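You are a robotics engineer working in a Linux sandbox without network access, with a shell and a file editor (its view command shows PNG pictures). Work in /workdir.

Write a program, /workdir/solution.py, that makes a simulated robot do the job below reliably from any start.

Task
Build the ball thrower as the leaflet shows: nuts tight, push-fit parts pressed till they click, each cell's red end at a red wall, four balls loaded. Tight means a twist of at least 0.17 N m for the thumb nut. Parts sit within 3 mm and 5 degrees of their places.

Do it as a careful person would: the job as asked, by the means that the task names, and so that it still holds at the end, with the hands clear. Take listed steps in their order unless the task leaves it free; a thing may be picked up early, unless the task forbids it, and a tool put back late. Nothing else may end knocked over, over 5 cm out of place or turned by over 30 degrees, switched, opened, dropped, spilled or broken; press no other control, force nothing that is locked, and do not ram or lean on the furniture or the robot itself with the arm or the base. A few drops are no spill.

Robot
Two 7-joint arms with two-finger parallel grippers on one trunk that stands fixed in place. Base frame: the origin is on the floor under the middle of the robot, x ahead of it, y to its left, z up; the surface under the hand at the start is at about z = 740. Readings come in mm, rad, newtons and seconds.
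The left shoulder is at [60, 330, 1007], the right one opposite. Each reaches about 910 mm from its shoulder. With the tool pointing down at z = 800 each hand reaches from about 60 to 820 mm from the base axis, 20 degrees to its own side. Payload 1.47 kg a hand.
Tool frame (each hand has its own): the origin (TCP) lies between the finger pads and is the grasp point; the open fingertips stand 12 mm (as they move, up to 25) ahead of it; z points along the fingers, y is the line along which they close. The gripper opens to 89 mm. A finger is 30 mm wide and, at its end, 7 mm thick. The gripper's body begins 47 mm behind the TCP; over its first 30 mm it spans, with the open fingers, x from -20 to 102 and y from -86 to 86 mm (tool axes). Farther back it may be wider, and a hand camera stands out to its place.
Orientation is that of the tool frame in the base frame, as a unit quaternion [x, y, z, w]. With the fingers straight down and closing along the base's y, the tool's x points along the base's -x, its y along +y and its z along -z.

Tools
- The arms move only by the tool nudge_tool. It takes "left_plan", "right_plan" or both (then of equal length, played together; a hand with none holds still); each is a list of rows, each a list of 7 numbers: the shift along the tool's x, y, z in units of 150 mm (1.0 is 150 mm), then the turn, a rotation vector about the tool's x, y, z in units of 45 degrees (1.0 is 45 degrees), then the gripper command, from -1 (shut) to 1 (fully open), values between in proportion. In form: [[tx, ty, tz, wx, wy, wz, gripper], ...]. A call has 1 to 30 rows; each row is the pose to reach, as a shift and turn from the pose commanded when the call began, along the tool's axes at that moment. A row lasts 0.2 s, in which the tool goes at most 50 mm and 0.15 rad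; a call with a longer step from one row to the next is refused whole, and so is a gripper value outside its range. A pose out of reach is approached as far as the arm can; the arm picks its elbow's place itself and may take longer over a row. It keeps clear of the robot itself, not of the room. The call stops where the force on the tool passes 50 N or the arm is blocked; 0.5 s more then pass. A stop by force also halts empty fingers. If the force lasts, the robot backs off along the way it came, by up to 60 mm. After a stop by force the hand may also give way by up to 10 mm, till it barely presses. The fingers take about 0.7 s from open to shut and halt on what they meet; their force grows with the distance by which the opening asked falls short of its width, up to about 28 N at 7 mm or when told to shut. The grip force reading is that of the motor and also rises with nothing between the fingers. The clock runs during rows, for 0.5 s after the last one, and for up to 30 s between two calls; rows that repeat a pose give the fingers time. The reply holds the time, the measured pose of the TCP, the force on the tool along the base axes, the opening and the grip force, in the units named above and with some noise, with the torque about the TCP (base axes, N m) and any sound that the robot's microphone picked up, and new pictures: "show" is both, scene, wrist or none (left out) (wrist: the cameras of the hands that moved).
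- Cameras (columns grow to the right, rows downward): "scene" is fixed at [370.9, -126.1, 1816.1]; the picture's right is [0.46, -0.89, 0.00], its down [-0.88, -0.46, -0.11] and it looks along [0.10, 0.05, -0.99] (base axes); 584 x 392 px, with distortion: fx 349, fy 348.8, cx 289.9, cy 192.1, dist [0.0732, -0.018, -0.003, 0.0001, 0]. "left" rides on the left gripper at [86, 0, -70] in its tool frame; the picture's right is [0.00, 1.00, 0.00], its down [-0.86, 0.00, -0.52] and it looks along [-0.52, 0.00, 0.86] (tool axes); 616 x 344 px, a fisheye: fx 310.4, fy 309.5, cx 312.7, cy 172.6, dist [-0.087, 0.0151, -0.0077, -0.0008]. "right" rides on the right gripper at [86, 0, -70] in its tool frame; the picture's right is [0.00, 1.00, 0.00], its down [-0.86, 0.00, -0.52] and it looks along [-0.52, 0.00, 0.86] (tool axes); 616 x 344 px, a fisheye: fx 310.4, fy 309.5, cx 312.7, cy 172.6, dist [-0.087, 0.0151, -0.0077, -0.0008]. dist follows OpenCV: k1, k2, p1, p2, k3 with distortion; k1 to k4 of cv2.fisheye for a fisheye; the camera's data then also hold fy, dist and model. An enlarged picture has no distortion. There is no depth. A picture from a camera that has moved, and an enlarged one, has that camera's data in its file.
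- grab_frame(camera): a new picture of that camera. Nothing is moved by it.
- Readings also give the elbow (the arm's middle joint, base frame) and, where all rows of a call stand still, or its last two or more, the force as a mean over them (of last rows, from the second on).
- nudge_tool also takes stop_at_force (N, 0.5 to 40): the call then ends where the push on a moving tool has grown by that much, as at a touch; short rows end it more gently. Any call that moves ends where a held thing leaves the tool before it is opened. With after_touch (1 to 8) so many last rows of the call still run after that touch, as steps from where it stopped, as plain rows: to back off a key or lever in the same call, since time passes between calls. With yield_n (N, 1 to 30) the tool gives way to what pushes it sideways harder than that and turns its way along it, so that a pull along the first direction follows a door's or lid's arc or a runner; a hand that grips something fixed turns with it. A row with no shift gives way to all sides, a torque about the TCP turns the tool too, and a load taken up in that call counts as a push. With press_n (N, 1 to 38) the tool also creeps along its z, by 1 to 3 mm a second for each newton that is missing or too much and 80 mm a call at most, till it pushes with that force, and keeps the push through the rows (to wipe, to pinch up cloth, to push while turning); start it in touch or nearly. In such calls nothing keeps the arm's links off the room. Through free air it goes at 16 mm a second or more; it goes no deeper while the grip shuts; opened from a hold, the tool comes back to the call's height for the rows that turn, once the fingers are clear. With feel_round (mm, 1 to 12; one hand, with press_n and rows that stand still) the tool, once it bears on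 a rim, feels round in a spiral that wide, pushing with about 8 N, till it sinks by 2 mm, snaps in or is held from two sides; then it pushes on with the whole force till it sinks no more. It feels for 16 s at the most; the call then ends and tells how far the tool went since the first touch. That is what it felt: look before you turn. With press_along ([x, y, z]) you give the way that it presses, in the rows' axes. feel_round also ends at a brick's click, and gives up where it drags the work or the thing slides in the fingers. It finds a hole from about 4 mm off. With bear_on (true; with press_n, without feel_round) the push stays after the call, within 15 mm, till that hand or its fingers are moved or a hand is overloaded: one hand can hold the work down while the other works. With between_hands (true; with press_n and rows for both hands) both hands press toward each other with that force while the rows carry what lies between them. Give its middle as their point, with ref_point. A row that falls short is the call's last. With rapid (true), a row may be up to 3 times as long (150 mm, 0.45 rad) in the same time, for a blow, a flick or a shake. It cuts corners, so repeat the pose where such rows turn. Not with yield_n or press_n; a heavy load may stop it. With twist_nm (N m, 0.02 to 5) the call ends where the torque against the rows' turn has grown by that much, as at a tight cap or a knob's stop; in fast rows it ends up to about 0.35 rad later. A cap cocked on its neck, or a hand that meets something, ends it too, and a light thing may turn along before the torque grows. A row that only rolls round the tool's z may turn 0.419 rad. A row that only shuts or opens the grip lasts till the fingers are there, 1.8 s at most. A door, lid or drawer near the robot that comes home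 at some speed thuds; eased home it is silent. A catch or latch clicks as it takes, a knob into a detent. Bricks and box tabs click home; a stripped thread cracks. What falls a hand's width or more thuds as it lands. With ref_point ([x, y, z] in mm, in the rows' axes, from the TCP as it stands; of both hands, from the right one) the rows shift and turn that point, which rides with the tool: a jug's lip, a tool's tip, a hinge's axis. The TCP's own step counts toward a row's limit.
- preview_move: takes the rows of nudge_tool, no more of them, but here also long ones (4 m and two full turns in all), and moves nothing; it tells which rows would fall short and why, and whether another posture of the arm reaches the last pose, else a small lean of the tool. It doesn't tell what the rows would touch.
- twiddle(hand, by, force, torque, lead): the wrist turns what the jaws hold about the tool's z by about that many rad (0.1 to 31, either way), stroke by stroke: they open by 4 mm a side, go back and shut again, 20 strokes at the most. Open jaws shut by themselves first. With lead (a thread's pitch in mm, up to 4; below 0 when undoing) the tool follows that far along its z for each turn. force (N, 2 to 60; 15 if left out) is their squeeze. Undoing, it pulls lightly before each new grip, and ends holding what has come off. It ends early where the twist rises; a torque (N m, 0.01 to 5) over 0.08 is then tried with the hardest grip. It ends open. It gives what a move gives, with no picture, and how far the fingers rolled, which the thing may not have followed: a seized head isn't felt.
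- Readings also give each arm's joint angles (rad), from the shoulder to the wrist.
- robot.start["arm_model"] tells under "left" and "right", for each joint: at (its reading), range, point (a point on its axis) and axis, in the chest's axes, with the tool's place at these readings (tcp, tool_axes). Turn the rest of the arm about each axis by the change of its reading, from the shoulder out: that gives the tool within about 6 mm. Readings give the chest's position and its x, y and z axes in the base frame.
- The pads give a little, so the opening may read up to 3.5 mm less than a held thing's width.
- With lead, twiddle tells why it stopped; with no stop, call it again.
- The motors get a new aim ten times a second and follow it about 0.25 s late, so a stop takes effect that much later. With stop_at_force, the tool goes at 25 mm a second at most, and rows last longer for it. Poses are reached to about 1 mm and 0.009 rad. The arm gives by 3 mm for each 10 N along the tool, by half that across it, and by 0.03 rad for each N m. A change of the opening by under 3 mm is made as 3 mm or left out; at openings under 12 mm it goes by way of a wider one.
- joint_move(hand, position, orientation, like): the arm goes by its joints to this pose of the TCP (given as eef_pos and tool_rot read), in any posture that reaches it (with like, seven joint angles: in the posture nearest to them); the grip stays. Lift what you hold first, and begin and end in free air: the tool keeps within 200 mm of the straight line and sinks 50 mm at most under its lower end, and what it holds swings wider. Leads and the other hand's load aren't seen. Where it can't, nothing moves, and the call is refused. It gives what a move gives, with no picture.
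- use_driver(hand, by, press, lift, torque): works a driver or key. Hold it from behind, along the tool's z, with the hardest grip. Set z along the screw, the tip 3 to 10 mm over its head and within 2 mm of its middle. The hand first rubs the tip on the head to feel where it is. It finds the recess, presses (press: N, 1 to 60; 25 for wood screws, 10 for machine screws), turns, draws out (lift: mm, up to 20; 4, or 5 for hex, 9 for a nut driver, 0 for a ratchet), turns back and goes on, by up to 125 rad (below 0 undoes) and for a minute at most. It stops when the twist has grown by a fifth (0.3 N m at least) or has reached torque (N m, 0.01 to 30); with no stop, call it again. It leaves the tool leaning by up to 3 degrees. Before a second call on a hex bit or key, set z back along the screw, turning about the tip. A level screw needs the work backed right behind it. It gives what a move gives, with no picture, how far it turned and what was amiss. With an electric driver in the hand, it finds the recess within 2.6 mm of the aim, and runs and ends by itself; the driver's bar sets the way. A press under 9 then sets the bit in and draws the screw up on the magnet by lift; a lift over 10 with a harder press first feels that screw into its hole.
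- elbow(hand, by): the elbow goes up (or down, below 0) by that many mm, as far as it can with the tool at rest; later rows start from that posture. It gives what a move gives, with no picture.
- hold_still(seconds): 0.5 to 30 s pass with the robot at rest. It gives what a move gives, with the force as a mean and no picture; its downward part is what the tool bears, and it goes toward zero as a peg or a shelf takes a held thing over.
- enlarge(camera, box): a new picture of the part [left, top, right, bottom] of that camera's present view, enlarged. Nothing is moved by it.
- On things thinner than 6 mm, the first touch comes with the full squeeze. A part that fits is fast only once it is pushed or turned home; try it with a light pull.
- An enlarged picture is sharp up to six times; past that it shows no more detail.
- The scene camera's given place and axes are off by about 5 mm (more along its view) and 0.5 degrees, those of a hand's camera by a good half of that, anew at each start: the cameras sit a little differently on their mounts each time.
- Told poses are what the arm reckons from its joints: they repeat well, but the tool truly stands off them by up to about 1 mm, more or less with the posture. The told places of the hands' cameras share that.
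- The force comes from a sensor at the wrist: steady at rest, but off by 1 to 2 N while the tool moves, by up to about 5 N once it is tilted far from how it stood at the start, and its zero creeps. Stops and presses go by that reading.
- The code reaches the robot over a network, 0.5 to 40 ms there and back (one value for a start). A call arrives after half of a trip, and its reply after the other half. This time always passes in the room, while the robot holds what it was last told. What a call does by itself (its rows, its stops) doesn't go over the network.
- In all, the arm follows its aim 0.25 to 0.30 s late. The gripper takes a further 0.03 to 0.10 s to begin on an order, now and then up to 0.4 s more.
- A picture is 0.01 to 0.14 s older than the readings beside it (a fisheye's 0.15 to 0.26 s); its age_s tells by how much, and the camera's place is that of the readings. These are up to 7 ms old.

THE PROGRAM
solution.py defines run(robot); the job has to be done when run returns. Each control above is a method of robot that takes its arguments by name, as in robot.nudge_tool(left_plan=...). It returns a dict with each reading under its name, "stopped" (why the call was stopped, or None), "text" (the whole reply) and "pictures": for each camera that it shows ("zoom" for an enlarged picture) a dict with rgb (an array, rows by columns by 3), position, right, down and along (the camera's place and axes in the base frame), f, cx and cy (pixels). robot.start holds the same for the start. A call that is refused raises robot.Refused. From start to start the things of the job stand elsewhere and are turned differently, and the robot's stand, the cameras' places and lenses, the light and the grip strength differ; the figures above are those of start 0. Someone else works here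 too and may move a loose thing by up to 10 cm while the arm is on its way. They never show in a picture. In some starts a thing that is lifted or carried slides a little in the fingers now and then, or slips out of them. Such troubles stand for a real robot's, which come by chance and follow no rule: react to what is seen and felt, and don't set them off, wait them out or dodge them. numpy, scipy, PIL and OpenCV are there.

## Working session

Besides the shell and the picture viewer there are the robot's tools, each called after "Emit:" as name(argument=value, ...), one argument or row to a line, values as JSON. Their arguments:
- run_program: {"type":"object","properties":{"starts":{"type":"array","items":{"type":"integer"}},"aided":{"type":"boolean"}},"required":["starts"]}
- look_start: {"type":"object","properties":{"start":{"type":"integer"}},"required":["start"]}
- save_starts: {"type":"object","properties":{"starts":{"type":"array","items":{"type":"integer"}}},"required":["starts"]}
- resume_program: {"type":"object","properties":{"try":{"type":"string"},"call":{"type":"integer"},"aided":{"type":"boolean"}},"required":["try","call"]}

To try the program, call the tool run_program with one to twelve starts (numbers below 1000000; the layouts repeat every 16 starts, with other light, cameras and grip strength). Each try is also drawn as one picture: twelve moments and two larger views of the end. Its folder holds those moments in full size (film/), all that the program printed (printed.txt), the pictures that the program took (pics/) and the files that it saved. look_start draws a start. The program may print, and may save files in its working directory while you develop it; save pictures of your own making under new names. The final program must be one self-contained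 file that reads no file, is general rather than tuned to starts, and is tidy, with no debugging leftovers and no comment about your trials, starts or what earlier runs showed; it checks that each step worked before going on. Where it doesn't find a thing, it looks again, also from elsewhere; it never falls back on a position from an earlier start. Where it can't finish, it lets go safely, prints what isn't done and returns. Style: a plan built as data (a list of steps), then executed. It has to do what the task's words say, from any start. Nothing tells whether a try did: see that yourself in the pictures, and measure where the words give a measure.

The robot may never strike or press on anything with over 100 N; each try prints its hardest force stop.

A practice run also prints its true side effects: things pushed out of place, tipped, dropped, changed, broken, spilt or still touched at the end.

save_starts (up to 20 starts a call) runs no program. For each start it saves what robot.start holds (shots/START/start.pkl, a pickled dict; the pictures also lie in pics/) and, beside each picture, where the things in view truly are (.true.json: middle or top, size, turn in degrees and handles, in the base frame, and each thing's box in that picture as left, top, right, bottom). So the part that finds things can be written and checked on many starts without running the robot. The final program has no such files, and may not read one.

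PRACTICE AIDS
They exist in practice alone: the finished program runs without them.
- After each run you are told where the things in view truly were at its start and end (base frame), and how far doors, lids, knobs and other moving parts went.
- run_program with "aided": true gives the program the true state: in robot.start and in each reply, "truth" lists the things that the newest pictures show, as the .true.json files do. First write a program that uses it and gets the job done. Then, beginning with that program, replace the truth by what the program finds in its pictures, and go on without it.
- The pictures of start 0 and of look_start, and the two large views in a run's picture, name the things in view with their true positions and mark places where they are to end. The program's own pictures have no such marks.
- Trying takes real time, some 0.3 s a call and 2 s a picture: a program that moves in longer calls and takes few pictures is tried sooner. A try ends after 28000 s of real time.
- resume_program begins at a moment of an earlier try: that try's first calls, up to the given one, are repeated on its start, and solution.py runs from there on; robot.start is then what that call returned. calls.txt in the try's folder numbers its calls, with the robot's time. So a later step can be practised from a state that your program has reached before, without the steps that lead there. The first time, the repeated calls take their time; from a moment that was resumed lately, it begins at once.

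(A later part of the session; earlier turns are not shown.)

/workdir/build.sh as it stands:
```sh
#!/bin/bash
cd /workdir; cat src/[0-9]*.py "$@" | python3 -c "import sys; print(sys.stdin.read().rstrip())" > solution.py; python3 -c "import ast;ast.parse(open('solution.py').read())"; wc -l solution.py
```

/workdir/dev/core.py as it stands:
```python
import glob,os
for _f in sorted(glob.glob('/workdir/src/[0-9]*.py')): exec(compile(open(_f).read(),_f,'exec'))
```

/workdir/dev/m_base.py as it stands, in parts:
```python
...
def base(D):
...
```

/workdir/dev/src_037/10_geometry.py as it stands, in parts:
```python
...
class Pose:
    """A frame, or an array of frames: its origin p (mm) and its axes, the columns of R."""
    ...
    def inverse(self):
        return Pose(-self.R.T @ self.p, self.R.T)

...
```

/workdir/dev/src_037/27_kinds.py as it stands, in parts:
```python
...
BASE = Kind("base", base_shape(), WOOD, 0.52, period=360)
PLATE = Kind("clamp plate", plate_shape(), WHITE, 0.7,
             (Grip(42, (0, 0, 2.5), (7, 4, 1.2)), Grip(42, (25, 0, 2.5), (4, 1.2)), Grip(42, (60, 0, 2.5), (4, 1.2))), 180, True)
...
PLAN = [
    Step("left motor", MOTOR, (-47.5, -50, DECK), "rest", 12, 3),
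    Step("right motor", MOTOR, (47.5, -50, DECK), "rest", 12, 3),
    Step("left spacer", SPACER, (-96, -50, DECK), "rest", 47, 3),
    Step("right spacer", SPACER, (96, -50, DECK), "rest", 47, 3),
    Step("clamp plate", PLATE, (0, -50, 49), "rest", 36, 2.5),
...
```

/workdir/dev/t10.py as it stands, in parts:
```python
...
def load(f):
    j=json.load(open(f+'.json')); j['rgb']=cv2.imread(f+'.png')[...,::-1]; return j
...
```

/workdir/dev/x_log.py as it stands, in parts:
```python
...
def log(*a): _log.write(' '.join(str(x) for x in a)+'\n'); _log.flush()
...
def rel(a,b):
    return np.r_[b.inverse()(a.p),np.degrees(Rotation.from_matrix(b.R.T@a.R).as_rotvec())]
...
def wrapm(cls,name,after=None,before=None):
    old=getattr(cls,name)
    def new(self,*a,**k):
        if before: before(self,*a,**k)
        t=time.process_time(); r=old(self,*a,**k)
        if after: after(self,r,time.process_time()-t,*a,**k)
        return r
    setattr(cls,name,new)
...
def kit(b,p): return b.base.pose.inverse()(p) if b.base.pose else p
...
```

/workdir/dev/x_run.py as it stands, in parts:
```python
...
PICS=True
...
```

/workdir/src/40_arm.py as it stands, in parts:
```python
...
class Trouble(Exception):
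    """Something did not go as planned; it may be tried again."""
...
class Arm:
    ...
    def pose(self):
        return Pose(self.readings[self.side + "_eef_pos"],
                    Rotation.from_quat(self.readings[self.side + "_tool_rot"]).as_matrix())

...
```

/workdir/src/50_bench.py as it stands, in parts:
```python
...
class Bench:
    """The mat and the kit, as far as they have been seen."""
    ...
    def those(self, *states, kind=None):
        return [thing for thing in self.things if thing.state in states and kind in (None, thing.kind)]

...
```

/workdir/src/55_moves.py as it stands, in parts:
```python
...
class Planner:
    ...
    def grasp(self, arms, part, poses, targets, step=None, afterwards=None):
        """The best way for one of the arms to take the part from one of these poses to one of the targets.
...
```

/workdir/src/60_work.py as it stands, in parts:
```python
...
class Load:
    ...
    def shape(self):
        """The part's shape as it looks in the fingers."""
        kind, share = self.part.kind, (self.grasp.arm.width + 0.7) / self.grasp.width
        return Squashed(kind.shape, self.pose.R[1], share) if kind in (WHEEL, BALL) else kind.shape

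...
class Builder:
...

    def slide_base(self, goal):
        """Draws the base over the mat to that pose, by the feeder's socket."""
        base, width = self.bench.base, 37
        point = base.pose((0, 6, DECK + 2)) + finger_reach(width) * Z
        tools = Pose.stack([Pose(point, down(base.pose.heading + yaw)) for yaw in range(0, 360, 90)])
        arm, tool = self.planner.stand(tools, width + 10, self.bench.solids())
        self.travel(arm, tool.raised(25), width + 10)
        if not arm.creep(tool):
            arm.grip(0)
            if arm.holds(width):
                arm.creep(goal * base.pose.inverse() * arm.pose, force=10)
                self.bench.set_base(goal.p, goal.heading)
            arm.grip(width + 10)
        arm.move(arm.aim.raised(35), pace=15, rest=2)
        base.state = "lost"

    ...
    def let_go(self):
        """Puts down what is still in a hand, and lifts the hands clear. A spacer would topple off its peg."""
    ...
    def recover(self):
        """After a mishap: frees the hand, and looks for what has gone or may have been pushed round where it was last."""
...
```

```bash
cd /workdir; cat src/40_arm.py; cat src/27_kinds.py
```

```text
# ---------------------------------------------------------------- the arms

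FULL_OPENING = 88.8
CAMERA = Pose((86, 0, -70), turn(Y, -31.13) @ turn(Z, 90))


class Trouble(Exception):
    """Something did not go as planned; it may be tried again."""


class DeadEnd(Exception):
    """The job cannot be finished."""


def down(yaw=0.0, pitch=0.0):
    """The tool pointing down: at yaw 0 its camera is on the robot's side; a pitch below 0 leans the fingers away."""
    return turn(Z, yaw) @ np.diag([-1.0, 1.0, -1.0]) @ turn(Y, pitch)


def lean_and_yaw(R):
    """Splits a tool's orientation into its lean from straight down (a rotation vector) and its yaw."""
    lean = unit(np.cross(-Z, R[:, 2])) * np.radians(angle_between(-Z, R[:, 2]))
    upright = Rotation.from_rotvec(-lean).as_matrix() @ R
    return lean, float(np.degrees(np.arctan2(-upright[1, 0], -upright[0, 0])))


class Arm:
    """One arm with its gripper and camera. aim is the pose that it was last told to keep."""

    def __init__(self, robot, side, readings):
        self.robot, self.side, self.readings = robot, side, readings
        self.sign = 1 if side == "left" else -1
        self.model = {key: np.array(value) for key, value in readings["arm_model"][side].items()}
        self.chest = Pose(readings["chest position"], np.transpose(readings["chest axes"]))
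        self.shoulder = self.chest(self.model["point"][0])
        # The hand waits at rest. It comes and goes by the gate, so that the elbow never swings out to the side.
        self.rest = Pose(self.shoulder + (190, 25 * self.sign, 0), down(45 * self.sign))
        self.gate = Pose(self.shoulder + (420, -20 * self.sign, 0), self.rest.R)
        self.aim, self.opening = self.pose, min(self.width, FULL_OPENING)
        self.mount, self.calibrated, self.lens = Pose(), False, View(readings["pictures"][side])
        self.green = self.lens.mat
        self.clicked = False
        self.level = None   # the mat's height as this arm has felt it

    @property
    def pose(self):
        return Pose(self.readings[self.side + "_eef_pos"],
                    Rotation.from_quat(self.readings[self.side + "_tool_rot"]).as_matrix())

    @property
    def width(self):
        return self.readings[self.side + "_grip_width"]

    @property
    def angles(self):
        return self.readings[self.side + "_joint angles"]

    @property
    def twist(self):
        """The torque about the tool's z."""
        return float(self.readings[self.side + "_moment"] @ self.pose.R[:, 2])

    def call(self, name, **arguments):
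        try:
            reply = getattr(self.robot, name)(**arguments)
        except self.robot.Refused as refusal:
            raise Trouble(f"the {self.side} arm refused: {refusal}") from None
        self.readings.update(reply)
        for line in reply["text"].splitlines():
            if line.startswith("heard") and ("snap" in line or "pop" in line):
                self.clicked = line.rfind("snap") > line.rfind("pop")
            if "crack" in line or "leant" in line:
                print("Mind:", line)
        return reply

    def is_at(self, pose):
        off, askew = pose.gap(self.pose)
        return off < 6 and askew < 3

    @property
    def empty(self):
        return self.width < self.opening + 2

    def holds(self, width):
        return not self.empty and 0.7 * width < self.width < width + 3

    def posture(self, tool):
        """The wrist's wind (0 to 360), bend and distance from the shoulder, and how far the elbow is behind that."""
        along = tool.R[..., 2]
        heel = forearm = tool.p - 247 * along - self.shoulder
        for _ in range(3):
            out = unit(forearm - along * dot(forearm, along)[..., None])
            wrist = heel - 76 * out
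            stretch = np.linalg.norm(wrist, axis=-1, keepdims=True)
            dip = np.arccos(np.minimum(1, (351.2 ** 2 + stretch ** 2 - 297.6 ** 2) / (2 * 351.2 * stretch))) + 0.22
            forearm = np.cos(dip) * wrist + np.sin(dip) * stretch * unit(wrist * wrist[..., 2:] - Z * stretch ** 2)
        wind = np.degrees(np.arctan2(dot(out, tool.R[..., 1]), -dot(out, tool.R[..., 0])))
        behind = 351.2 * np.cos(np.arcsin(wrist[..., 2:] / stretch) - dip + 0.22)[..., 0] - np.hypot(wrist[..., 0], wrist[..., 1])
        return (-self.sign * wind) % 360, angle_between(forearm, along), stretch[..., 0], behind

    def strain(self, tool):
        """How awkward these poses are for the arm; infinite where they are out of reach."""
        wind, bend, stretch, behind = self.posture(tool)
        possible = (230 < stretch) & (stretch < 636) & (14 < bend) & (bend < 165) & (8 < wind) & (wind < 345)
        off_other = np.linalg.norm((tool.p - 200 * tool.R[..., 2] - self.rest.p * (1, -1, 1))[..., :2], axis=-1)
        near_limits = np.maximum([(stretch - 620) / 10, (25 - bend) / 10, (35 - wind) / 8, (behind - 10) / 8,
                                  (300 - off_other) / 20], 0).sum(0)
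        return np.where(possible & (off_other > 230), stretch / 300 + abs(wind - 70) / 150 + near_limits, np.inf)

    def upright_angles(self, tool):
        """The joint angles that reach that pose with the elbow straight above the line from shoulder to wrist."""
        way, goal = tool.p - self.shoulder, self.chest.inverse() * tool
        angles = np.array([-self.sign * np.arctan2(way[1], way[0]), 0.3, 0, 1.7, 0, 1.2,
                           np.radians(self.posture(tool)[0]) - np.pi])
        for _ in range(25):
            link, points, axes = Pose(), [], []
            for point, axis, angle in zip(self.model["point"], self.model["axis"], angles - self.model["at"]):
                points.append(link(point))
                axes.append(link.R @ axis)
                link = link * Pose().changed(np.r_[0, 0, 0, axis * angle], point)
            tcp = link * Pose(self.model["tcp"], self.model["tool_axes"].T)
            miss = np.r_[(goal.p - tcp.p) / 300, Rotation.from_matrix(goal.R @ tcp.R.T).as_rotvec()]
            slopes = np.hstack([np.cross(axes, tcp.p - points) / 300, axes]).T * [1, 1, 0, 1, 1, 1, 1]
            angles += np.clip(slopes.T @ np.linalg.solve(slopes @ slopes.T + 0.003 * np.eye(6), miss), -0.3, 0.3)
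        return angles

    def swing(self, goal):
        """Goes by the joints, which also sets the elbow upright again."""
        self.call("joint_move", hand=self.side, position=goal.p.tolist(), like=self.upright_angles(goal).tolist(),
                  orientation=Rotation.from_matrix(goal.R).as_quat().tolist())
        self.aim = self.pose

    def play(self, poses, **options):
        """One call of nudge_tool through these poses."""
        back, grip = self.aim.inverse(), float(np.clip(2 * self.opening / FULL_OPENING - 1, -1, 1))
        rows = [[*(back(pose.p) / 150), *(Rotation.from_matrix(back.R @ pose.R).as_rotvec() * 4 / np.pi), grip]
                for pose in poses]
        reply = self.call("nudge_tool", **{self.side + "_plan": np.array(rows).tolist()}, **options)
        if reply["stopped"] or "press_n" in options or not self.is_at(poses[-1]):
            self.aim = self.pose
        else:
            self.aim = poses[-1].blend(self.pose, 0.4)
        return reply

    def move(self, *corners, pace=45.0, rest=0, **options):
        """Straight lines through the corners, pace mm a row; rest: rows to stand still at the end."""
        ahead = [*corners, *corners[-1:] * rest]
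        while ahead:
            poses = list(in_steps([self.aim, *ahead], pace, 8))[1:]
            count = next((k for k, pose in enumerate(poses[:30]) if self.aim.gap(pose)[1] > 165), 30)
            reply = self.play(poses[:count], **options)
            ahead = [] if reply["stopped"] else poses[count:]
        return reply

    def go(self, *corners, **options):
        """A move through free air, which has to arrive."""
        reply = self.move(*corners, **options)
        if not reply["stopped"] and not self.is_at(corners[-1]):
            reply = self.move(corners[-1], pace=10, rest=2)
        if reply["stopped"] or not self.is_at(corners[-1]):
            raise Trouble(f"the {self.side} hand did not arrive ({reply['stopped'] or 'out of reach'})")

    def creep(self, *corners, pace=3.0, force=4.0):
        """A slow move, reckoned from where the tool truly is, that ends at a touch. Tells whether there was one."""
        self.aim = self.pose
        return bool(self.move(*corners, pace=pace, stop_at_force=force)["stopped"])

    def press(self, force, feel=0):
        """Pushes straight down; the tool gives way sideways, or else feels round that far for a way in."""
        way = {"feel_round": feel} if feel else {"yield_n": 1.5}
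        self.play([self.aim] * 7, press_n=force, press_along=(self.aim.R.T @ -Z).tolist(), **way)

    def sweep(self, start, goal):
        """Corners from one pose to another that turn the wrist the way round that stays within its range."""
        (lean0, yaw0), (lean1, yaw1) = lean_and_yaw(start.R), lean_and_yaw(goal.R)
        wound = np.degrees(self.angles[6]) + 180
        change = self.sign * (self.posture(goal)[0] - wound)
        change += wrap(yaw1 - yaw0 - change)
        count = int(abs(change) / 60) + 1
        return [Pose(start.p + share * (goal.p - start.p),
                     Rotation.from_rotvec(lean0 + share * (lean1 - lean0)).as_matrix() @ down(yaw0 + share * change))
                for share in np.arange(1, count + 1) / count]

    def roll_room(self):
        """How far (rad) the wrist can still roll backward and forward."""
        wound = -self.sign * self.angles[6]
        return -2.8 - wound, 2.8 - wound

    def roll(self, angle, sink=0.0, pace=0.41, **options):
        """Rolls the tool about its z (rad) while it sinks along it."""
        count = int(abs(angle) / pace) + 1
        shares = np.arange(1, count + 1) / count
        return self.play([self.aim * Pose(share * sink * Z, turn(Z, np.degrees(share * angle))) for share in shares],
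                         **options)

    def grip(self, opening):
        self.opening = opening
        aim = self.aim
        self.play([aim])
        self.aim = aim

    @property
    def fingers(self):
        return hand_shape(round(self.width), False), self.pose

    def calibrate(self, view):
        """Finds the open fingers in a picture, which tells where the camera truly sits."""
        view.camera = view.told
        tool = view.told * CAMERA.inverse()
        seen, support = fit(view, hand_shape(FULL_OPENING, False), tool, (3, 3, 3, 0.3, 0.3, 0.3), reach=9, axes=tool.R)
        if support > 0.4:
            self.mount, self.calibrated = Pose((tool.p - seen.p) @ view.told.R), True
        view.camera = view.told * self.mount

    def look(self):
        view = View(self.call("grab_frame", camera=self.side)["pictures"][self.side], self.mount, self.green)
        self.green = view.mat
        return view

    def look_at(self, points):
        """An enlarged picture that holds these points."""
        pixels = self.lens.project(points, self.pose * CAMERA * self.mount)
        pixels = np.clip(pixels, 0, self.lens.size)
        size = np.clip(np.ptp(pixels, axis=0), 90, 300)
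        low = np.clip((pixels.min(0) + pixels.max(0) - size) / 2, 0, self.lens.size - size)
        reply = self.call("enlarge", camera=self.side, box=[int(edge) for edge in (*low, *(low + size))])
        return View(reply["pictures"]["zoom"], self.mount, self.green)


@dataclass(frozen=True)
class Grip:
    """The pads close on the point along one of the part's axes, width apart; their tips pass it by one of depths."""
    width: float
    point: tuple
    depths: tuple
    axis: str = "y"


@dataclass(eq=False)
class Kind:
    """A kind of part. Its first grip is the one to fit it with; the others serve to shift it or stand it up."""
    name: str
    shape: Shape
    colour: int
    usual: float               # the share of its edges that a good picture bears out
    grips: tuple = ()
    period: float = 0          # the turn about its z after which it looks the same; 0 if it is round
    reversible: bool = False   # whether it looks the same upside down
    shut: float = 0            # the opening asked of the fingers to grip it; a full squeeze would crack a hollow ball

    @property
    def upright(self):
        """How it is turned in the thrower, against the base."""
        return turn(Y, 90) if self is CELL else np.eye(3)

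    @property
    def coloured(self):
        """The middle of the skin that has its main colour."""
        return self.shape.points[self.shape.colours == self.colour].mean(0)

    def tilt(self, R):
        """How far that turn tips it from how it is in the thrower (degrees)."""
        tilt = abs(angle_between(R[2], Z) - angle_between(self.upright[2], Z))
        return 0.0 if self is BALL else min(tilt, 180 - tilt) if self.reversible else tilt

    def likenesses(self, pose):
        """The poses in which it looks as it does at this one; of a round part, those in which its y is about level."""
        spins = np.arange(0, 360, self.period or 15)
        if not self.period and abs(pose.R[2, 2]) < 0.99:
            spins = spins + np.degrees(np.arctan2(pose.R[2, 1], pose.R[2, 0]))
        poses = [pose * Pose(R=turn(Z, spin)) for spin in spins]
        poses = [each for each in poses if self.period or abs(each.R[2, 1]) < 0.25]
        return poses + [each * self.reversal for each in poses if self.reversible]

    @property
    def reversal(self):
        return Pose(2 * self.shape.middle * Z, turn(X, 180))

    def nearest(self, pose, other):
        """Of the poses in which it looks as it does at pose, the one nearest to the other."""
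        if self.reversible and pose.R[:, 2] @ other.R[:, 2] < 0:
            pose = pose * self.reversal
        R = pose.R.T @ other.R
        spin = np.degrees(np.arctan2(R[1, 0] - R[0, 1], R[0, 0] + R[1, 1]))
        return pose * Pose(R=R if self is BALL else turn(Z, spin - wrap(spin, self.period) if self.period else spin))


PEGS = pegs_shape()
BASE = Kind("base", base_shape(), WOOD, 0.52, period=360)
PLATE = Kind("clamp plate", plate_shape(), WHITE, 0.7,
             (Grip(42, (0, 0, 2.5), (7, 4, 1.2)), Grip(42, (25, 0, 2.5), (4, 1.2)), Grip(42, (60, 0, 2.5), (4, 1.2))), 180, True)
FEEDER = Kind("feeder", feeder_shape(), ORANGE, 0.6,
              (Grip(54, (0, 0, 91), (10, 6)), Grip(54, (0, 0, 91), (10, 6), "x"), Grip(50, (0, 3, 60), (10, 0), "x"),
               Grip(30, (0, 0, 18), (10, 3)), Grip(30, (0, 0, 18), (10, 3), "x")), 360)
TUBE = Kind("tube", tube_shape(), BLUE, 0.68,
            (Grip(58, (0, 0, 117.5), (14, 10, 6)), Grip(47, (0, 0, 75), (10, 6)), Grip(47, (0, 0, 50), (10, 6)),
             Grip(47, (0, 0, 25), (10, 6))))
WHEEL = Kind("flywheel", wheel_shape(), YELLOW, 0.5,
             (Grip(56, (0, 0, 10.8), (7.5, 4, 1, -3)), Grip(21.6, (0, 0, 10.8), (-6, -14), "z")), reversible=True)
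BALL = Kind("ball", ball_shape(), LIME, 0.7, (Grip(40, (0, 0, 0), (8, 5)),), shut=30)
CELL = Kind("cell", cell_shape(), TEAL, 0.7,
            (Grip(18.3, (0, 0, 0), (6, 3, 1.5)), Grip(18.3, (0, 0, 15), (6, 3)), Grip(18.3, (0, 0, -15), (6, 3)),
             Grip(18.3, (0, 0, 30), (6, 3)), Grip(18.3, (0, 0, -30), (6, 3)), Grip(64.2, (0, 0, 0), (5, 1), "z")))
BOARD = Kind("control board", board_shape(), RED, 0.5, (Grip(30, (0, 0, 9), (2,)), Grip(46, (0, 0, 9), (6, 3), "x"),
                                                        Grip(30, (0, 0, 9), (6, -4))), 360)
MOTOR = Kind("motor", motor_shape(), YELLOW, 0.52,
             (Grip(24, (0, 0, 22), (8, 5, 2)), Grip(24, (0, 0, 10), (5, 2)), Grip(11, (0, 0, 44), (6, 3)),
              Grip(67, (0, 0, 33.5), (6, 3), "z")))
SERVO = Kind("servo", servo_shape(), BLUE, 0.55,
             (Grip(12, (-2, 0, 21), (3.5, 1)), Grip(12, (0, 0, 13), (5, 1, -3)), Grip(32, (0, 0, 17), (5, 1, -3), "x"),
              Grip(23, (0, 0, 6), (2, -2), "x"), Grip(30.7, (-5.5, 0, 15.3), (4, 1), "z")), 360)
NUT = Kind("thumb nut", nut_shape(), RED, 0.65,
           (Grip(25, (0, 0, 9.7), (6, 3, 1, -1)), Grip(14.75, (0, 0, 7.4), (5, 0), "z")))
KNOB = Kind("knob", knob_shape(), WHITE, 0.5,
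            (Grip(19.1, (0, 0, 11), (6, 3, 0)), Grip(19.1, (0, 0, 7), (3, 0, -2)), Grip(17, (0, 0, 8.5), (5, 1), "z")))
SPACER = Kind("spacer", spacer_shape(), DARK, 0.66,
              (Grip(15, (0, 0, 22), (10, 5, 2)), Grip(15, (0, 0, 15.6), (5, 2)), Grip(15, (0, 0, 29), (5, 2)),
               Grip(31.2, (0, 0, 15.6), (5, 1), "z")), reversible=True)
KINDS = (BASE, PLATE, FEEDER, TUBE, WHEEL, BALL, CELL, BOARD, MOTOR, SERVO, NUT, KNOB, SPACER)  # the largest first


# ---------------------------------------------------------------- the leaflet

@dataclass(eq=False)
class Step:
    """One part to fit, and its place on the base."""
    name: str
    kind: Kind
    place: tuple
    finish: str          # how it gets home: it rests, is screwed, is pushed in the grip, is pressed by the fingertips, or drops
    entry: float = 0     # how far over its place it first meets its seat
    inside: float = 15   # below this height it has found its way in
    top: tuple = ()      # where fingertips can press on it: x and z from its place, and how far apart they are
    fall: float = 0      # how far over its place it is let go

    @property
    def seat(self):
        return Pose(self.place, self.kind.upright)

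    @property
    def handover(self):
        return self.seat.raised(self.fall)


TIGHT = 0.28   # N m, with some to spare over what the thumb nuts need

PLAN = [
    Step("left motor", MOTOR, (-47.5, -50, DECK), "rest", 12, 3),
    Step("right motor", MOTOR, (47.5, -50, DECK), "rest", 12, 3),
    Step("left spacer", SPACER, (-96, -50, DECK), "rest", 47, 3),
    Step("right spacer", SPACER, (96, -50, DECK), "rest", 47, 3),
    Step("clamp plate", PLATE, (0, -50, 49), "rest", 36, 2.5),
    Step("left thumb nut", NUT, (-96, -50, 54), "screw", 11, 8.3),
    Step("right thumb nut", NUT, (96, -50, 54), "screw", 11, 8.3),
    Step("left flywheel", WHEEL, (-47.5, -50, 67), "push", 18, 8, (0, 21.6, 36)),
    Step("right flywheel", WHEEL, (47.5, -50, 67), "push", 18, 8, (0, 21.6, 36)),
    Step("front cell", CELL, (-78, 16, 29), "push", 17, 7.5, (0, 9.2, 0)),
    Step("back cell", CELL, (-78, 56, 29), "push", 17, 7.5, (0, 9.2, 0)),
    Step("control board", BOARD, (78, 38, DECK), "push", 6, 3.5, (10, 30.4, 0)),
    Step("knob", KNOB, (88, 38, 36.5), "push", 12, 6, (0, 17, 0)),
    Step("servo", SERVO, (0, 61.5, 44.8), "push", 7.5, 4, (-2, 30.7, 0)),
    Step("feeder", FEEDER, (0, 6, DECK), "press", 9, 5, (0, 99.4, 43)),
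    Step("tube", TUBE, (0, 6, 107.9), "press", 10, 6, (0, 119.5, 46)),
    Step("first ball", BALL, (0, 6, 77), "drop", fall=162),
    Step("second ball", BALL, (0, 6, 117), "drop", fall=122),
    Step("third ball", BALL, (0, 6, 157), "drop", fall=82),
    Step("fourth ball", BALL, (0, 6, 197), "drop", fall=42),
]
```

```bash
cd /workdir; head -12 dev/t21.py; nproc; cat dev/x_run.py | head -5; cat dev/x_blob.py | cut -c1-200
```

```text
exec(open('/workdir/dev/t14.py').read())
import re
def bench_of(run,k):
    S=pickle.load(open(f'/workdir/runs/{run}/state{k:02d}.pk','rb')); be=Bench(); P=lambda p:None if p is None else Pose(*p)
    be.level=S['level']; be.bare=np.unpackbits(S['bare'])[:be.bare.size].reshape(be.bare.shape)>0; be.mat,be.mat_size=P(S['mat'][0]),S['mat'][1]
    for t,(s,p,f,k,h) in zip(be.things,S['things']): t.state,t.pose,t.flat,t.step,t.home=s,P(p),f,None if k is None else PLAN[k],h
    return be,S
def getv2(run,n,S):
    v=getv(run,n); side=pickle.load(open(f'/workdir/runs/{run}/v{n:03d}.pk','rb'))[0]
    v.side=side; return v
def base_views(run):
    k=None; out=[]
2
def misf(b,part,step):
    seat=part.kind.nearest(b.base.pose*step.seat,part.pose); return np.r_[b.base.pose.R.T@(part.pose.p-seat.p),rel(part.pose,seat)[3:]]
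_fit=fit; FITS=[]
def fit(view,shape,guess,*a,**k):
    r=_fit(view,shape,guess,*a,**k); FITS.append((view,shape,guess,r)); del FITS[:-40]; return r
BLOB=b'eJztXHlYE9faTwgQVCwtUqtWJba9ilUju4rIGcV2VCoiV+tSWw1hIEmBxCRsAiaAqNioVYK7rQtXq3Wp171FJsqt2mpdqlZ77dWAIlVUUKuiAvnObAEzEyA83/c9ft/D+SOZM+95z/n93uUsMwG9c+Hez3hkyTL6GFykkoQEjTHiioH/uTHC1eCSgKVgCUZD1
```

```bash
cd /workdir; head -5 dev/t14.py; grep -n "src" dev/t*.py dev/lib0.py dev/core.py | head -20
```

```text
__name__='x'; exec(open('/workdir/dev/t10.py').read())
import glob,os
@functools.lru_cache(None)
def picmap(run):
    num=lambda f:int(''.join(c for c in os.path.basename(f).split('_')[0] if c.isdigit()))
dev/core.py:2:for _f in sorted(glob.glob('/workdir/src/[0-9]*.py')): exec(compile(open(_f).read(),_f,'exec'))
```

```bash
cd /workdir; export OMP_NUM_THREADS=1; sed -i "s#glob.glob('/workdir/src/\[0-9\]\*.py')#glob.glob(__import__('os').environ.get('SRC','/workdir/src')+'/[0-9]*.py')#" dev/core.py; head -3 dev/core.py
(timeout 280 python3 dev/t31.py 1 0 2 5 7 11 12 13 14 15 > /tmp/new.txt 2>&1 &) ; SRC=/workdir/dev/src_037 timeout 280 python3 dev/t31.py 1 0 2 5 7 11 12 13 14 15 > /tmp/old.txt 2>&1; sleep 5; wc -l /tmp/new.txt /tmp/old.txt; diff <(sed 's/ [0-9]*s$//' /tmp/old.txt) <(sed 's/ [0-9]*s$//' /tmp/new.txt); grep -c '!!' /tmp/old.txt /tmp/new.txt
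```

```text
import glob,os
for _f in sorted(glob.glob(__import__('os').environ.get('SRC','/workdir/src')+'/[0-9]*.py')): exec(compile(open(_f).read(),_f,'exec'))
   64 /tmp/new.txt
   58 /tmp/old.txt
  122 total
6c6
<    0 motor up [1. 0. 0.] lay 7 at [-154.   -2.] mat R20.0/30,60>0@325,70+R4.3
---
>    0 motor up [1. 0. 0.] lay 7 at [-154.   -2.] mat R20.1/30,60>0@371,48+R4.1
24c24
<    7 flywheel up [1. 0. 0.] lay 7 at [204. 101.] mat L15.6/60,30>0@-202,-28+L3.3
---
>    7 flywheel up [1. 0. 0.] lay 7 at [204. 101.] mat L17.7/50,40>0@-202,-28+L3.3
27c27
<    11 control board up [ 0.3  0.  -1. ] lay 7 at [301.  29.] mat L45.0/61,25>95@-252,14+R23.4/35,60>0@344,83+R6.8
---
>    11 control board up [ 0.3  0.  -1. ] lay 7 at [301.  29.] mat R48.6/4,4>164@346,87+R37.8/54,15>95@351,96+R20.8/55,40>0@344,83+R6.4
40,41c40,41
<    12 knob up [ 0.  0. -1.] lay 8 at [172.  20.] mat L39.9/60,30>90@-249,10+L18.6/60,30>0@-203,-28+L4.1
<    12 knob up [1. 0. 0.] lay 9 at [181.  41.] mat R29.5>90@354,82+R19.3/60,30>0@241,33+R4.2
---
>    12 knob up [ 0.  0. -1.] lay 8 at [172.  20.] mat L40.8/60,30>90@-249,10+L18.6/60,30>0@-203,-28+L4.1
>    12 knob up [1. 0. 0.] lay 9 at [181.  41.] mat R29.8>90@315,122+R19.3/60,30>0@241,33+R4.2
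58a59,64
>    14 feeder up [1. 0. 0.] lay 14 at [-210.   18.] mat L24.4/2,2>88@-182,29+L14.2/48,40>0@-182,30+L3.8
>    14 feeder up [1. 0. 0.] lay 9 at [-177.  102.] mat L17.3/28,60>0@-201,-19+L4.0
>    14 feeder up [-1. -0.  0.] lay 5 at [-181.  105.] mat L15.9/28,60>0@-201,-30+L4.2
>    14 feeder up [-1. -0.  0.] lay 2 at [-163.  107.] mat L16.2/28,60>0@-204,-20+L4.2
>    14 feeder up [-0.  1. -0.] lay 1 at [-211.   49.] mat L17.3/51,40>0@-203,-15+L4.0
>    14 feeder up [-0.  1. -0.] lay 8 at [-188.  111.] mat L21.1/31,60>0@-181,24+L5.0
/tmp/old.txt:2
/tmp/new.txt:2
```

```bash
cd /workdir; cat > dev/x_inj.py <<'E'
# practice only: makes the recovery run
INJ=dict(done=set(),step=None); FAKE=(1,7,9,15,17); TROUBLE=(2,11,14,18); SLIDE=True; SCREW=False
_travel=Builder.travel
def _itravel(self,arm,goal,opening=None):
    _travel(self,arm,goal,opening); k=INJ['step']
    if opening is None and k not in INJ['done'] and k in FAKE+TROUBLE:
        INJ['done'].add(k)
        if k in FAKE: self.load.grasp.width=self.load.grasp.width*1.5
        raise Trouble('test')
Builder.travel=_itravel
_co=Builder.carry_out
def _ico(self,step):
    INJ['step']=PLAN.index(step); be=self.bench
    if INJ['step']==4 and SLIDE:
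        plate=be.those('loose',kind=PLATE)[0]; d=be.base.pose.inverse()(plate.pose(PLATE.shape.points)); out=abs(d[:,:2])-(120,85)
        k=out.max(1).argmin(); ax=out[k].argmax(); shift=np.zeros(3); shift[ax]=np.sign(d[k,ax])*(out[k].max()+3)
        log('SLIDE by',shift,'plate',kit(be,plate.pose.p))
        try: self.slide_base(be.base.pose*Pose(shift)); self.recover()
        except Trouble as e: log('slide trouble',e)
    try: _co(self,step)
    except DeadEnd as e:
        log('FAILED',step.name,e)
        try: self.let_go()
        except Trouble as e: log(e)
Builder.carry_out=_ico
_sh=Builder.screw_home
def _dsh(self,part):
    if SCREW: return _sh(self,part)
    part.home=True
Builder.screw_home=_dsh
wrapm(Builder,'slide_base',lambda self,r,t,goal:log('  slid base',self.bench.base.pose.p,self.bench.base.pose.heading),lambda self,goal:log('  sliding base from',self.bench.base.pose.p,self.bench.base.pose.heading,'to',goal.p,goal.heading))
wrapm(Builder,'shed',lambda self,r,t:log('  shed done'),lambda self:log('  shedding'))
_ad=Bench.adopt
def _adopt(self,s):
    old=self.base.pose; _ad(self,s)
    if s.kind is BASE and old: log('  base adopt',self.base.state,rel(self.base.pose,old),f'sup {s.support:.2f} match {s.match:.2f} view {s.in_view:.2f}')
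Bench.adopt=_adopt
CAP=2700; PICS=False
E
tail -22 dev/x_run.py | head -3; head -c 300 dev/x_log.py; grep -n "BLOB=None" dev/x_run.py; ./build.sh dev/x_log.py dev/x_run.py dev/x_inj.py
```

```text
wrapm(Builder,'carry_out',None,_step0)
T0=time.time()
def run(robot):
import pickle, time, base64, os, json
_log=open('log.txt','w'); _say=print
def log(*a): _log.write(' '.join(str(x) for x in a)+'\n'); _log.flush()
def print(*a): log('PRINT',*a); _say(*a)
np.set_printoptions(precision=2, suppress=True, linewidth=200)
def rel(a,b):
    return np.r_[b.inverse()(a.p),n87:BLOB=None; LAST=20; CAP=3000
2468 solution.py
```

Emit:
run_program(
  starts=[239,230,233],
)

```text
start 239: the program ran to its end; ended at 1380 s after 718 calls; force stops 0; side effects: none; picture: runs/041_start239/film.png
truly, at the start (base frame, mm): thrower base middle [538.0, 10.0, 781.0], turned -95.0 degrees; clamp plate middle [557.0, -162.0, 760.0], turned -5.0 degrees; motor middle [558.0, 179.0, 781.0], turned -95.0 degrees; spacer middle [494.0, 185.0, 764.0], turned -95.0 degrees; motor middle [564.0, 239.0, 781.0], turned -95.0 degrees; spacer middle [499.0, 240.0, 764.0], turned -95.0 degrees; practice ball middle [652.0, 321.0, 768.0], turned -95.0 degrees; practice ball middle [645.0, 252.0, 768.0], turned -95.0 degrees; practice ball middle [721.0, 315.0, 768.0], turned -95.0 degrees; practice ball middle [715.0, 245.0, 768.0], turned -95.0 degrees; thumb nut middle [510.0, 304.0, 755.0], turned -95.0 degrees; flywheel middle [670.0, -248.0, 759.0], turned -95.0 degrees; lithium cell middle [453.0, -313.0, 757.0], turned -95.0 degrees; thumb nut middle [515.0, 364.0, 755.0], turned -95.0 degrees; flywheel middle [662.0, -337.0, 759.0], turned -95.0 degrees; lithium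 cell middle [508.0, -318.0, 757.0], turned -95.0 degrees
truly, at the end (base frame, mm): thrower base middle [531.0, 4.0, 781.0], turned -96.0 degrees; clamp plate middle [482.0, 10.0, 800.0], turned 84.0 degrees; motor middle [486.0, 56.0, 799.0], turned -94.0 degrees; spacer middle [492.0, 104.0, 782.0], turned -116.0 degrees; motor middle [476.0, -39.0, 799.0], turned -174.0 degrees; spacer middle [472.0, -86.0, 782.0], turned 168.0 degrees; practice ball middle [538.0, 4.0, 866.0], turned -154.0 degrees; practice ball middle [536.0, 2.0, 826.0], turned -114.0 degrees; practice ball middle [720.0, 311.0, 768.0], turned -95.0 degrees; practice ball middle [714.0, 241.0, 768.0], turned -100.0 degrees; thumb nut middle [491.0, 104.0, 816.0], turned -128.0 degrees; flywheel middle [486.0, 56.0, 826.0], turned -91.0 degrees; lithium cell middle [555.0, 80.0, 777.0], turned -96.0 degrees; thumb nut middle [472.0, -87.0, 816.0], turned -148.0 degrees; flywheel middle [476.0, -39.0, 826.0], turned -75.0 degrees; lithium cell middle [595.0, 76.0, 777.0], turned -96.0 degrees
left motor: done
right motor: test
right motor: done
left spacer: test
left spacer: done
right spacer: the left hand did not arrive (stopped in row 9 (left hand): the held thing left the tool; the commanded pose is now the measured one)
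right spacer: the spacer is not where it was
right spacer: the left hand did not arrive (out of reach)
right spacer: the left hand did not arrive (out of reach)
Mind: the left forearm leant on something, up to 50 N
Mind: the left forearm leant on something, up to 8 N
Mind: the left upper arm leant on something, up to 103 N
right spacer: done
clamp plate: done
left thumb nut: done
right thumb nut: done
left flywheel: test
left flywheel: done
right flywheel: done
front cell: test
front cell: done
back cell: done
control board: test
control board: it has slipped in the fingers
control board: done
knob: done
servo: done
feeder: test
feeder: done
tube: test
tube: done
first ball: done
second ball: test
second ball: done
third ball: test

start 230: the program ran to its end; ended at 1367 s after 711 calls; force stops 0; side effects: mk ball2 is still touched; picture: runs/041_start230/film.png
truly, at the start (base frame, mm): thrower base middle [522.0, -91.0, 781.0], turned -90.0 degrees; clamp plate middle [559.0, -261.0, 760.0], turned 0.0 degrees; motor middle [526.0, 79.0, 781.0], turned -90.0 degrees; spacer middle [461.0, 79.0, 764.0], turned -90.0 degrees; motor middle [526.0, 139.0, 781.0], turned -90.0 degrees; spacer middle [461.0, 134.0, 764.0], turned -90.0 degrees; practice ball middle [605.0, 229.0, 768.0], turned -90.0 degrees; practice ball middle [606.0, 159.0, 768.0], turned -90.0 degrees; practice ball middle [675.0, 230.0, 768.0], turned -90.0 degrees; practice ball middle [676.0, 160.0, 768.0], turned -90.0 degrees; thumb nut middle [466.0, 199.0, 755.0], turned -90.0 degrees; flywheel middle [679.0, -335.0, 759.0], turned -90.0 degrees; lithium cell middle [470.0, -421.0, 757.0], turned -90.0 degrees; thumb nut middle [465.0, 259.0, 755.0], turned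 -90.0 degrees; flywheel middle [680.0, -425.0, 759.0], turned -90.0 degrees; lithium cell middle [525.0, -421.0, 757.0], turned -90.0 degrees
truly, at the end (base frame, mm): thrower base middle [520.0, -98.0, 781.0], turned -91.0 degrees; clamp plate middle [471.0, -98.0, 800.0], turned 89.0 degrees; motor middle [470.0, -145.0, 799.0], turned -113.0 degrees; spacer middle [472.0, -1.0, 782.0], turned -100.0 degrees; motor middle [471.0, -50.0, 799.0], turned -93.0 degrees; spacer middle [469.0, -193.0, 782.0], turned -111.0 degrees; practice ball middle [528.0, -100.0, 826.0], turned -119.0 degrees; practice ball middle [525.0, -97.0, 866.0], turned 154.0 degrees; practice ball middle [566.0, 158.0, 787.0], turned -97.0 degrees; practice ball middle [676.0, 158.0, 768.0], turned -90.0 degrees; thumb nut middle [469.0, -194.0, 816.0], turned -142.0 degrees; flywheel middle [470.0, -145.0, 826.0], turned -103.0 degrees; lithium cell middle [537.0, -20.0, 777.0], turned -91.0 degrees; thumb nut middle [471.0, -2.0, 816.0], turned -120.0 degrees; flywheel middle [471.0, -50.0, 826.0], turned -59.0 degrees; lithium cell middle [577.0, -21.0, 777.0], turned -91.0 degrees
left motor: done
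right motor: test
right motor: done
left spacer: test
left spacer: done
right spacer: done
clamp plate: done
left thumb nut: done
right thumb nut: done
left flywheel: test
left flywheel: done
right flywheel: done
front cell: test
front cell: done
back cell: done
control board: test
control board: done
knob: done
servo: the right hand did not arrive (stopped in row 24 (right hand): the held thing left the tool; the commanded pose is now the measured one)
servo: done
feeder: test
feeder: done
tube: test
tube: done
first ball: done
second ball: test
second ball: done
third ball: test

start 233: the program ran to its end; ended at 1371 s after 707 calls; force stops 0; side effects: none; picture: runs/041_start233/film.png
truly, at the start (base frame, mm): thrower base middle [597.0, 17.0, 781.0], turned -84.0 degrees; clamp plate middle [649.0, -149.0, 760.0], turned 6.0 degrees; motor middle [585.0, 186.0, 781.0], turned -84.0 degrees; spacer middle [521.0, 180.0, 764.0], turned -84.0 degrees; motor middle [579.0, 246.0, 781.0], turned -84.0 degrees; spacer middle [515.0, 234.0, 764.0], turned -84.0 degrees; practice ball middle [650.0, 343.0, 768.0], turned -84.0 degrees; practice ball middle [657.0, 274.0, 768.0], turned -84.0 degrees; practice ball middle [720.0, 350.0, 768.0], turned -84.0 degrees; practice ball middle [727.0, 281.0, 768.0], turned -84.0 degrees; thumb nut middle [514.0, 300.0, 755.0], turned -84.0 degrees; flywheel middle [776.0, -212.0, 759.0], turned -84.0 degrees; lithium cell middle [576.0, -317.0, 757.0], turned -84.0 degrees; thumb nut middle [508.0, 359.0, 755.0], turned -84.0 degrees; flywheel middle [785.0, -301.0, 759.0], turned -84.0 degrees; lithium cell middle [630.0, -312.0, 757.0], turned -84.0 degrees
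truly, at the end (base frame, mm): thrower base middle [596.0, 10.0, 781.0], turned -85.0 degrees; clamp plate middle [546.0, 6.0, 800.0], turned 95.0 degrees; motor middle [541.0, 53.0, 799.0], turned -97.0 degrees; spacer middle [538.0, 101.0, 782.0], turned -85.0 degrees; motor middle [550.0, -42.0, 799.0], turned -99.0 degrees; spacer middle [555.0, -90.0, 782.0], turned -95.0 degrees; practice ball middle [604.0, 13.0, 826.0], turned -120.0 degrees; practice ball middle [601.0, 10.0, 866.0], turned 145.0 degrees; practice ball middle [601.0, 11.0, 946.0], turned -163.0 degrees; practice ball middle [603.0, 12.0, 906.0], turned -54.0 degrees; thumb nut middle [537.0, 101.0, 816.0], turned -100.0 degrees; flywheel middle [550.0, -42.0, 826.0], turned -72.0 degrees; lithium cell middle [644.0, 93.0, 777.0], turned -85.0 degrees; thumb nut middle [555.0, -90.0, 816.0], turned -120.0 degrees; flywheel middle [541.0, 53.0, 826.0], turned -53.0 degrees; lithium cell middle [604.0, 90.0, 777.0], turned -85.0 degrees
left motor: done
right motor: test
right motor: done
left spacer: test
left spacer: done
right spacer: done
clamp plate: done
left thumb nut: done
right thumb nut: done
left flywheel: test
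left flywheel: done
right flywheel: done
front cell: test
front cell: the left hand did not arrive (stopped in row 23 (left hand): the held thing left the tool; the commanded pose is now the measured one)
front cell: done
back cell: done
control board: test
control board: done
knob: done
servo: done
feeder: test
feeder: the feeder is not where it was
feeder: done
tube: test
tube: done
first ball: done
second ball: test
second ball: done
third ball: test
third ball: done
fourth ball: done
The thrower is built and loaded.
```

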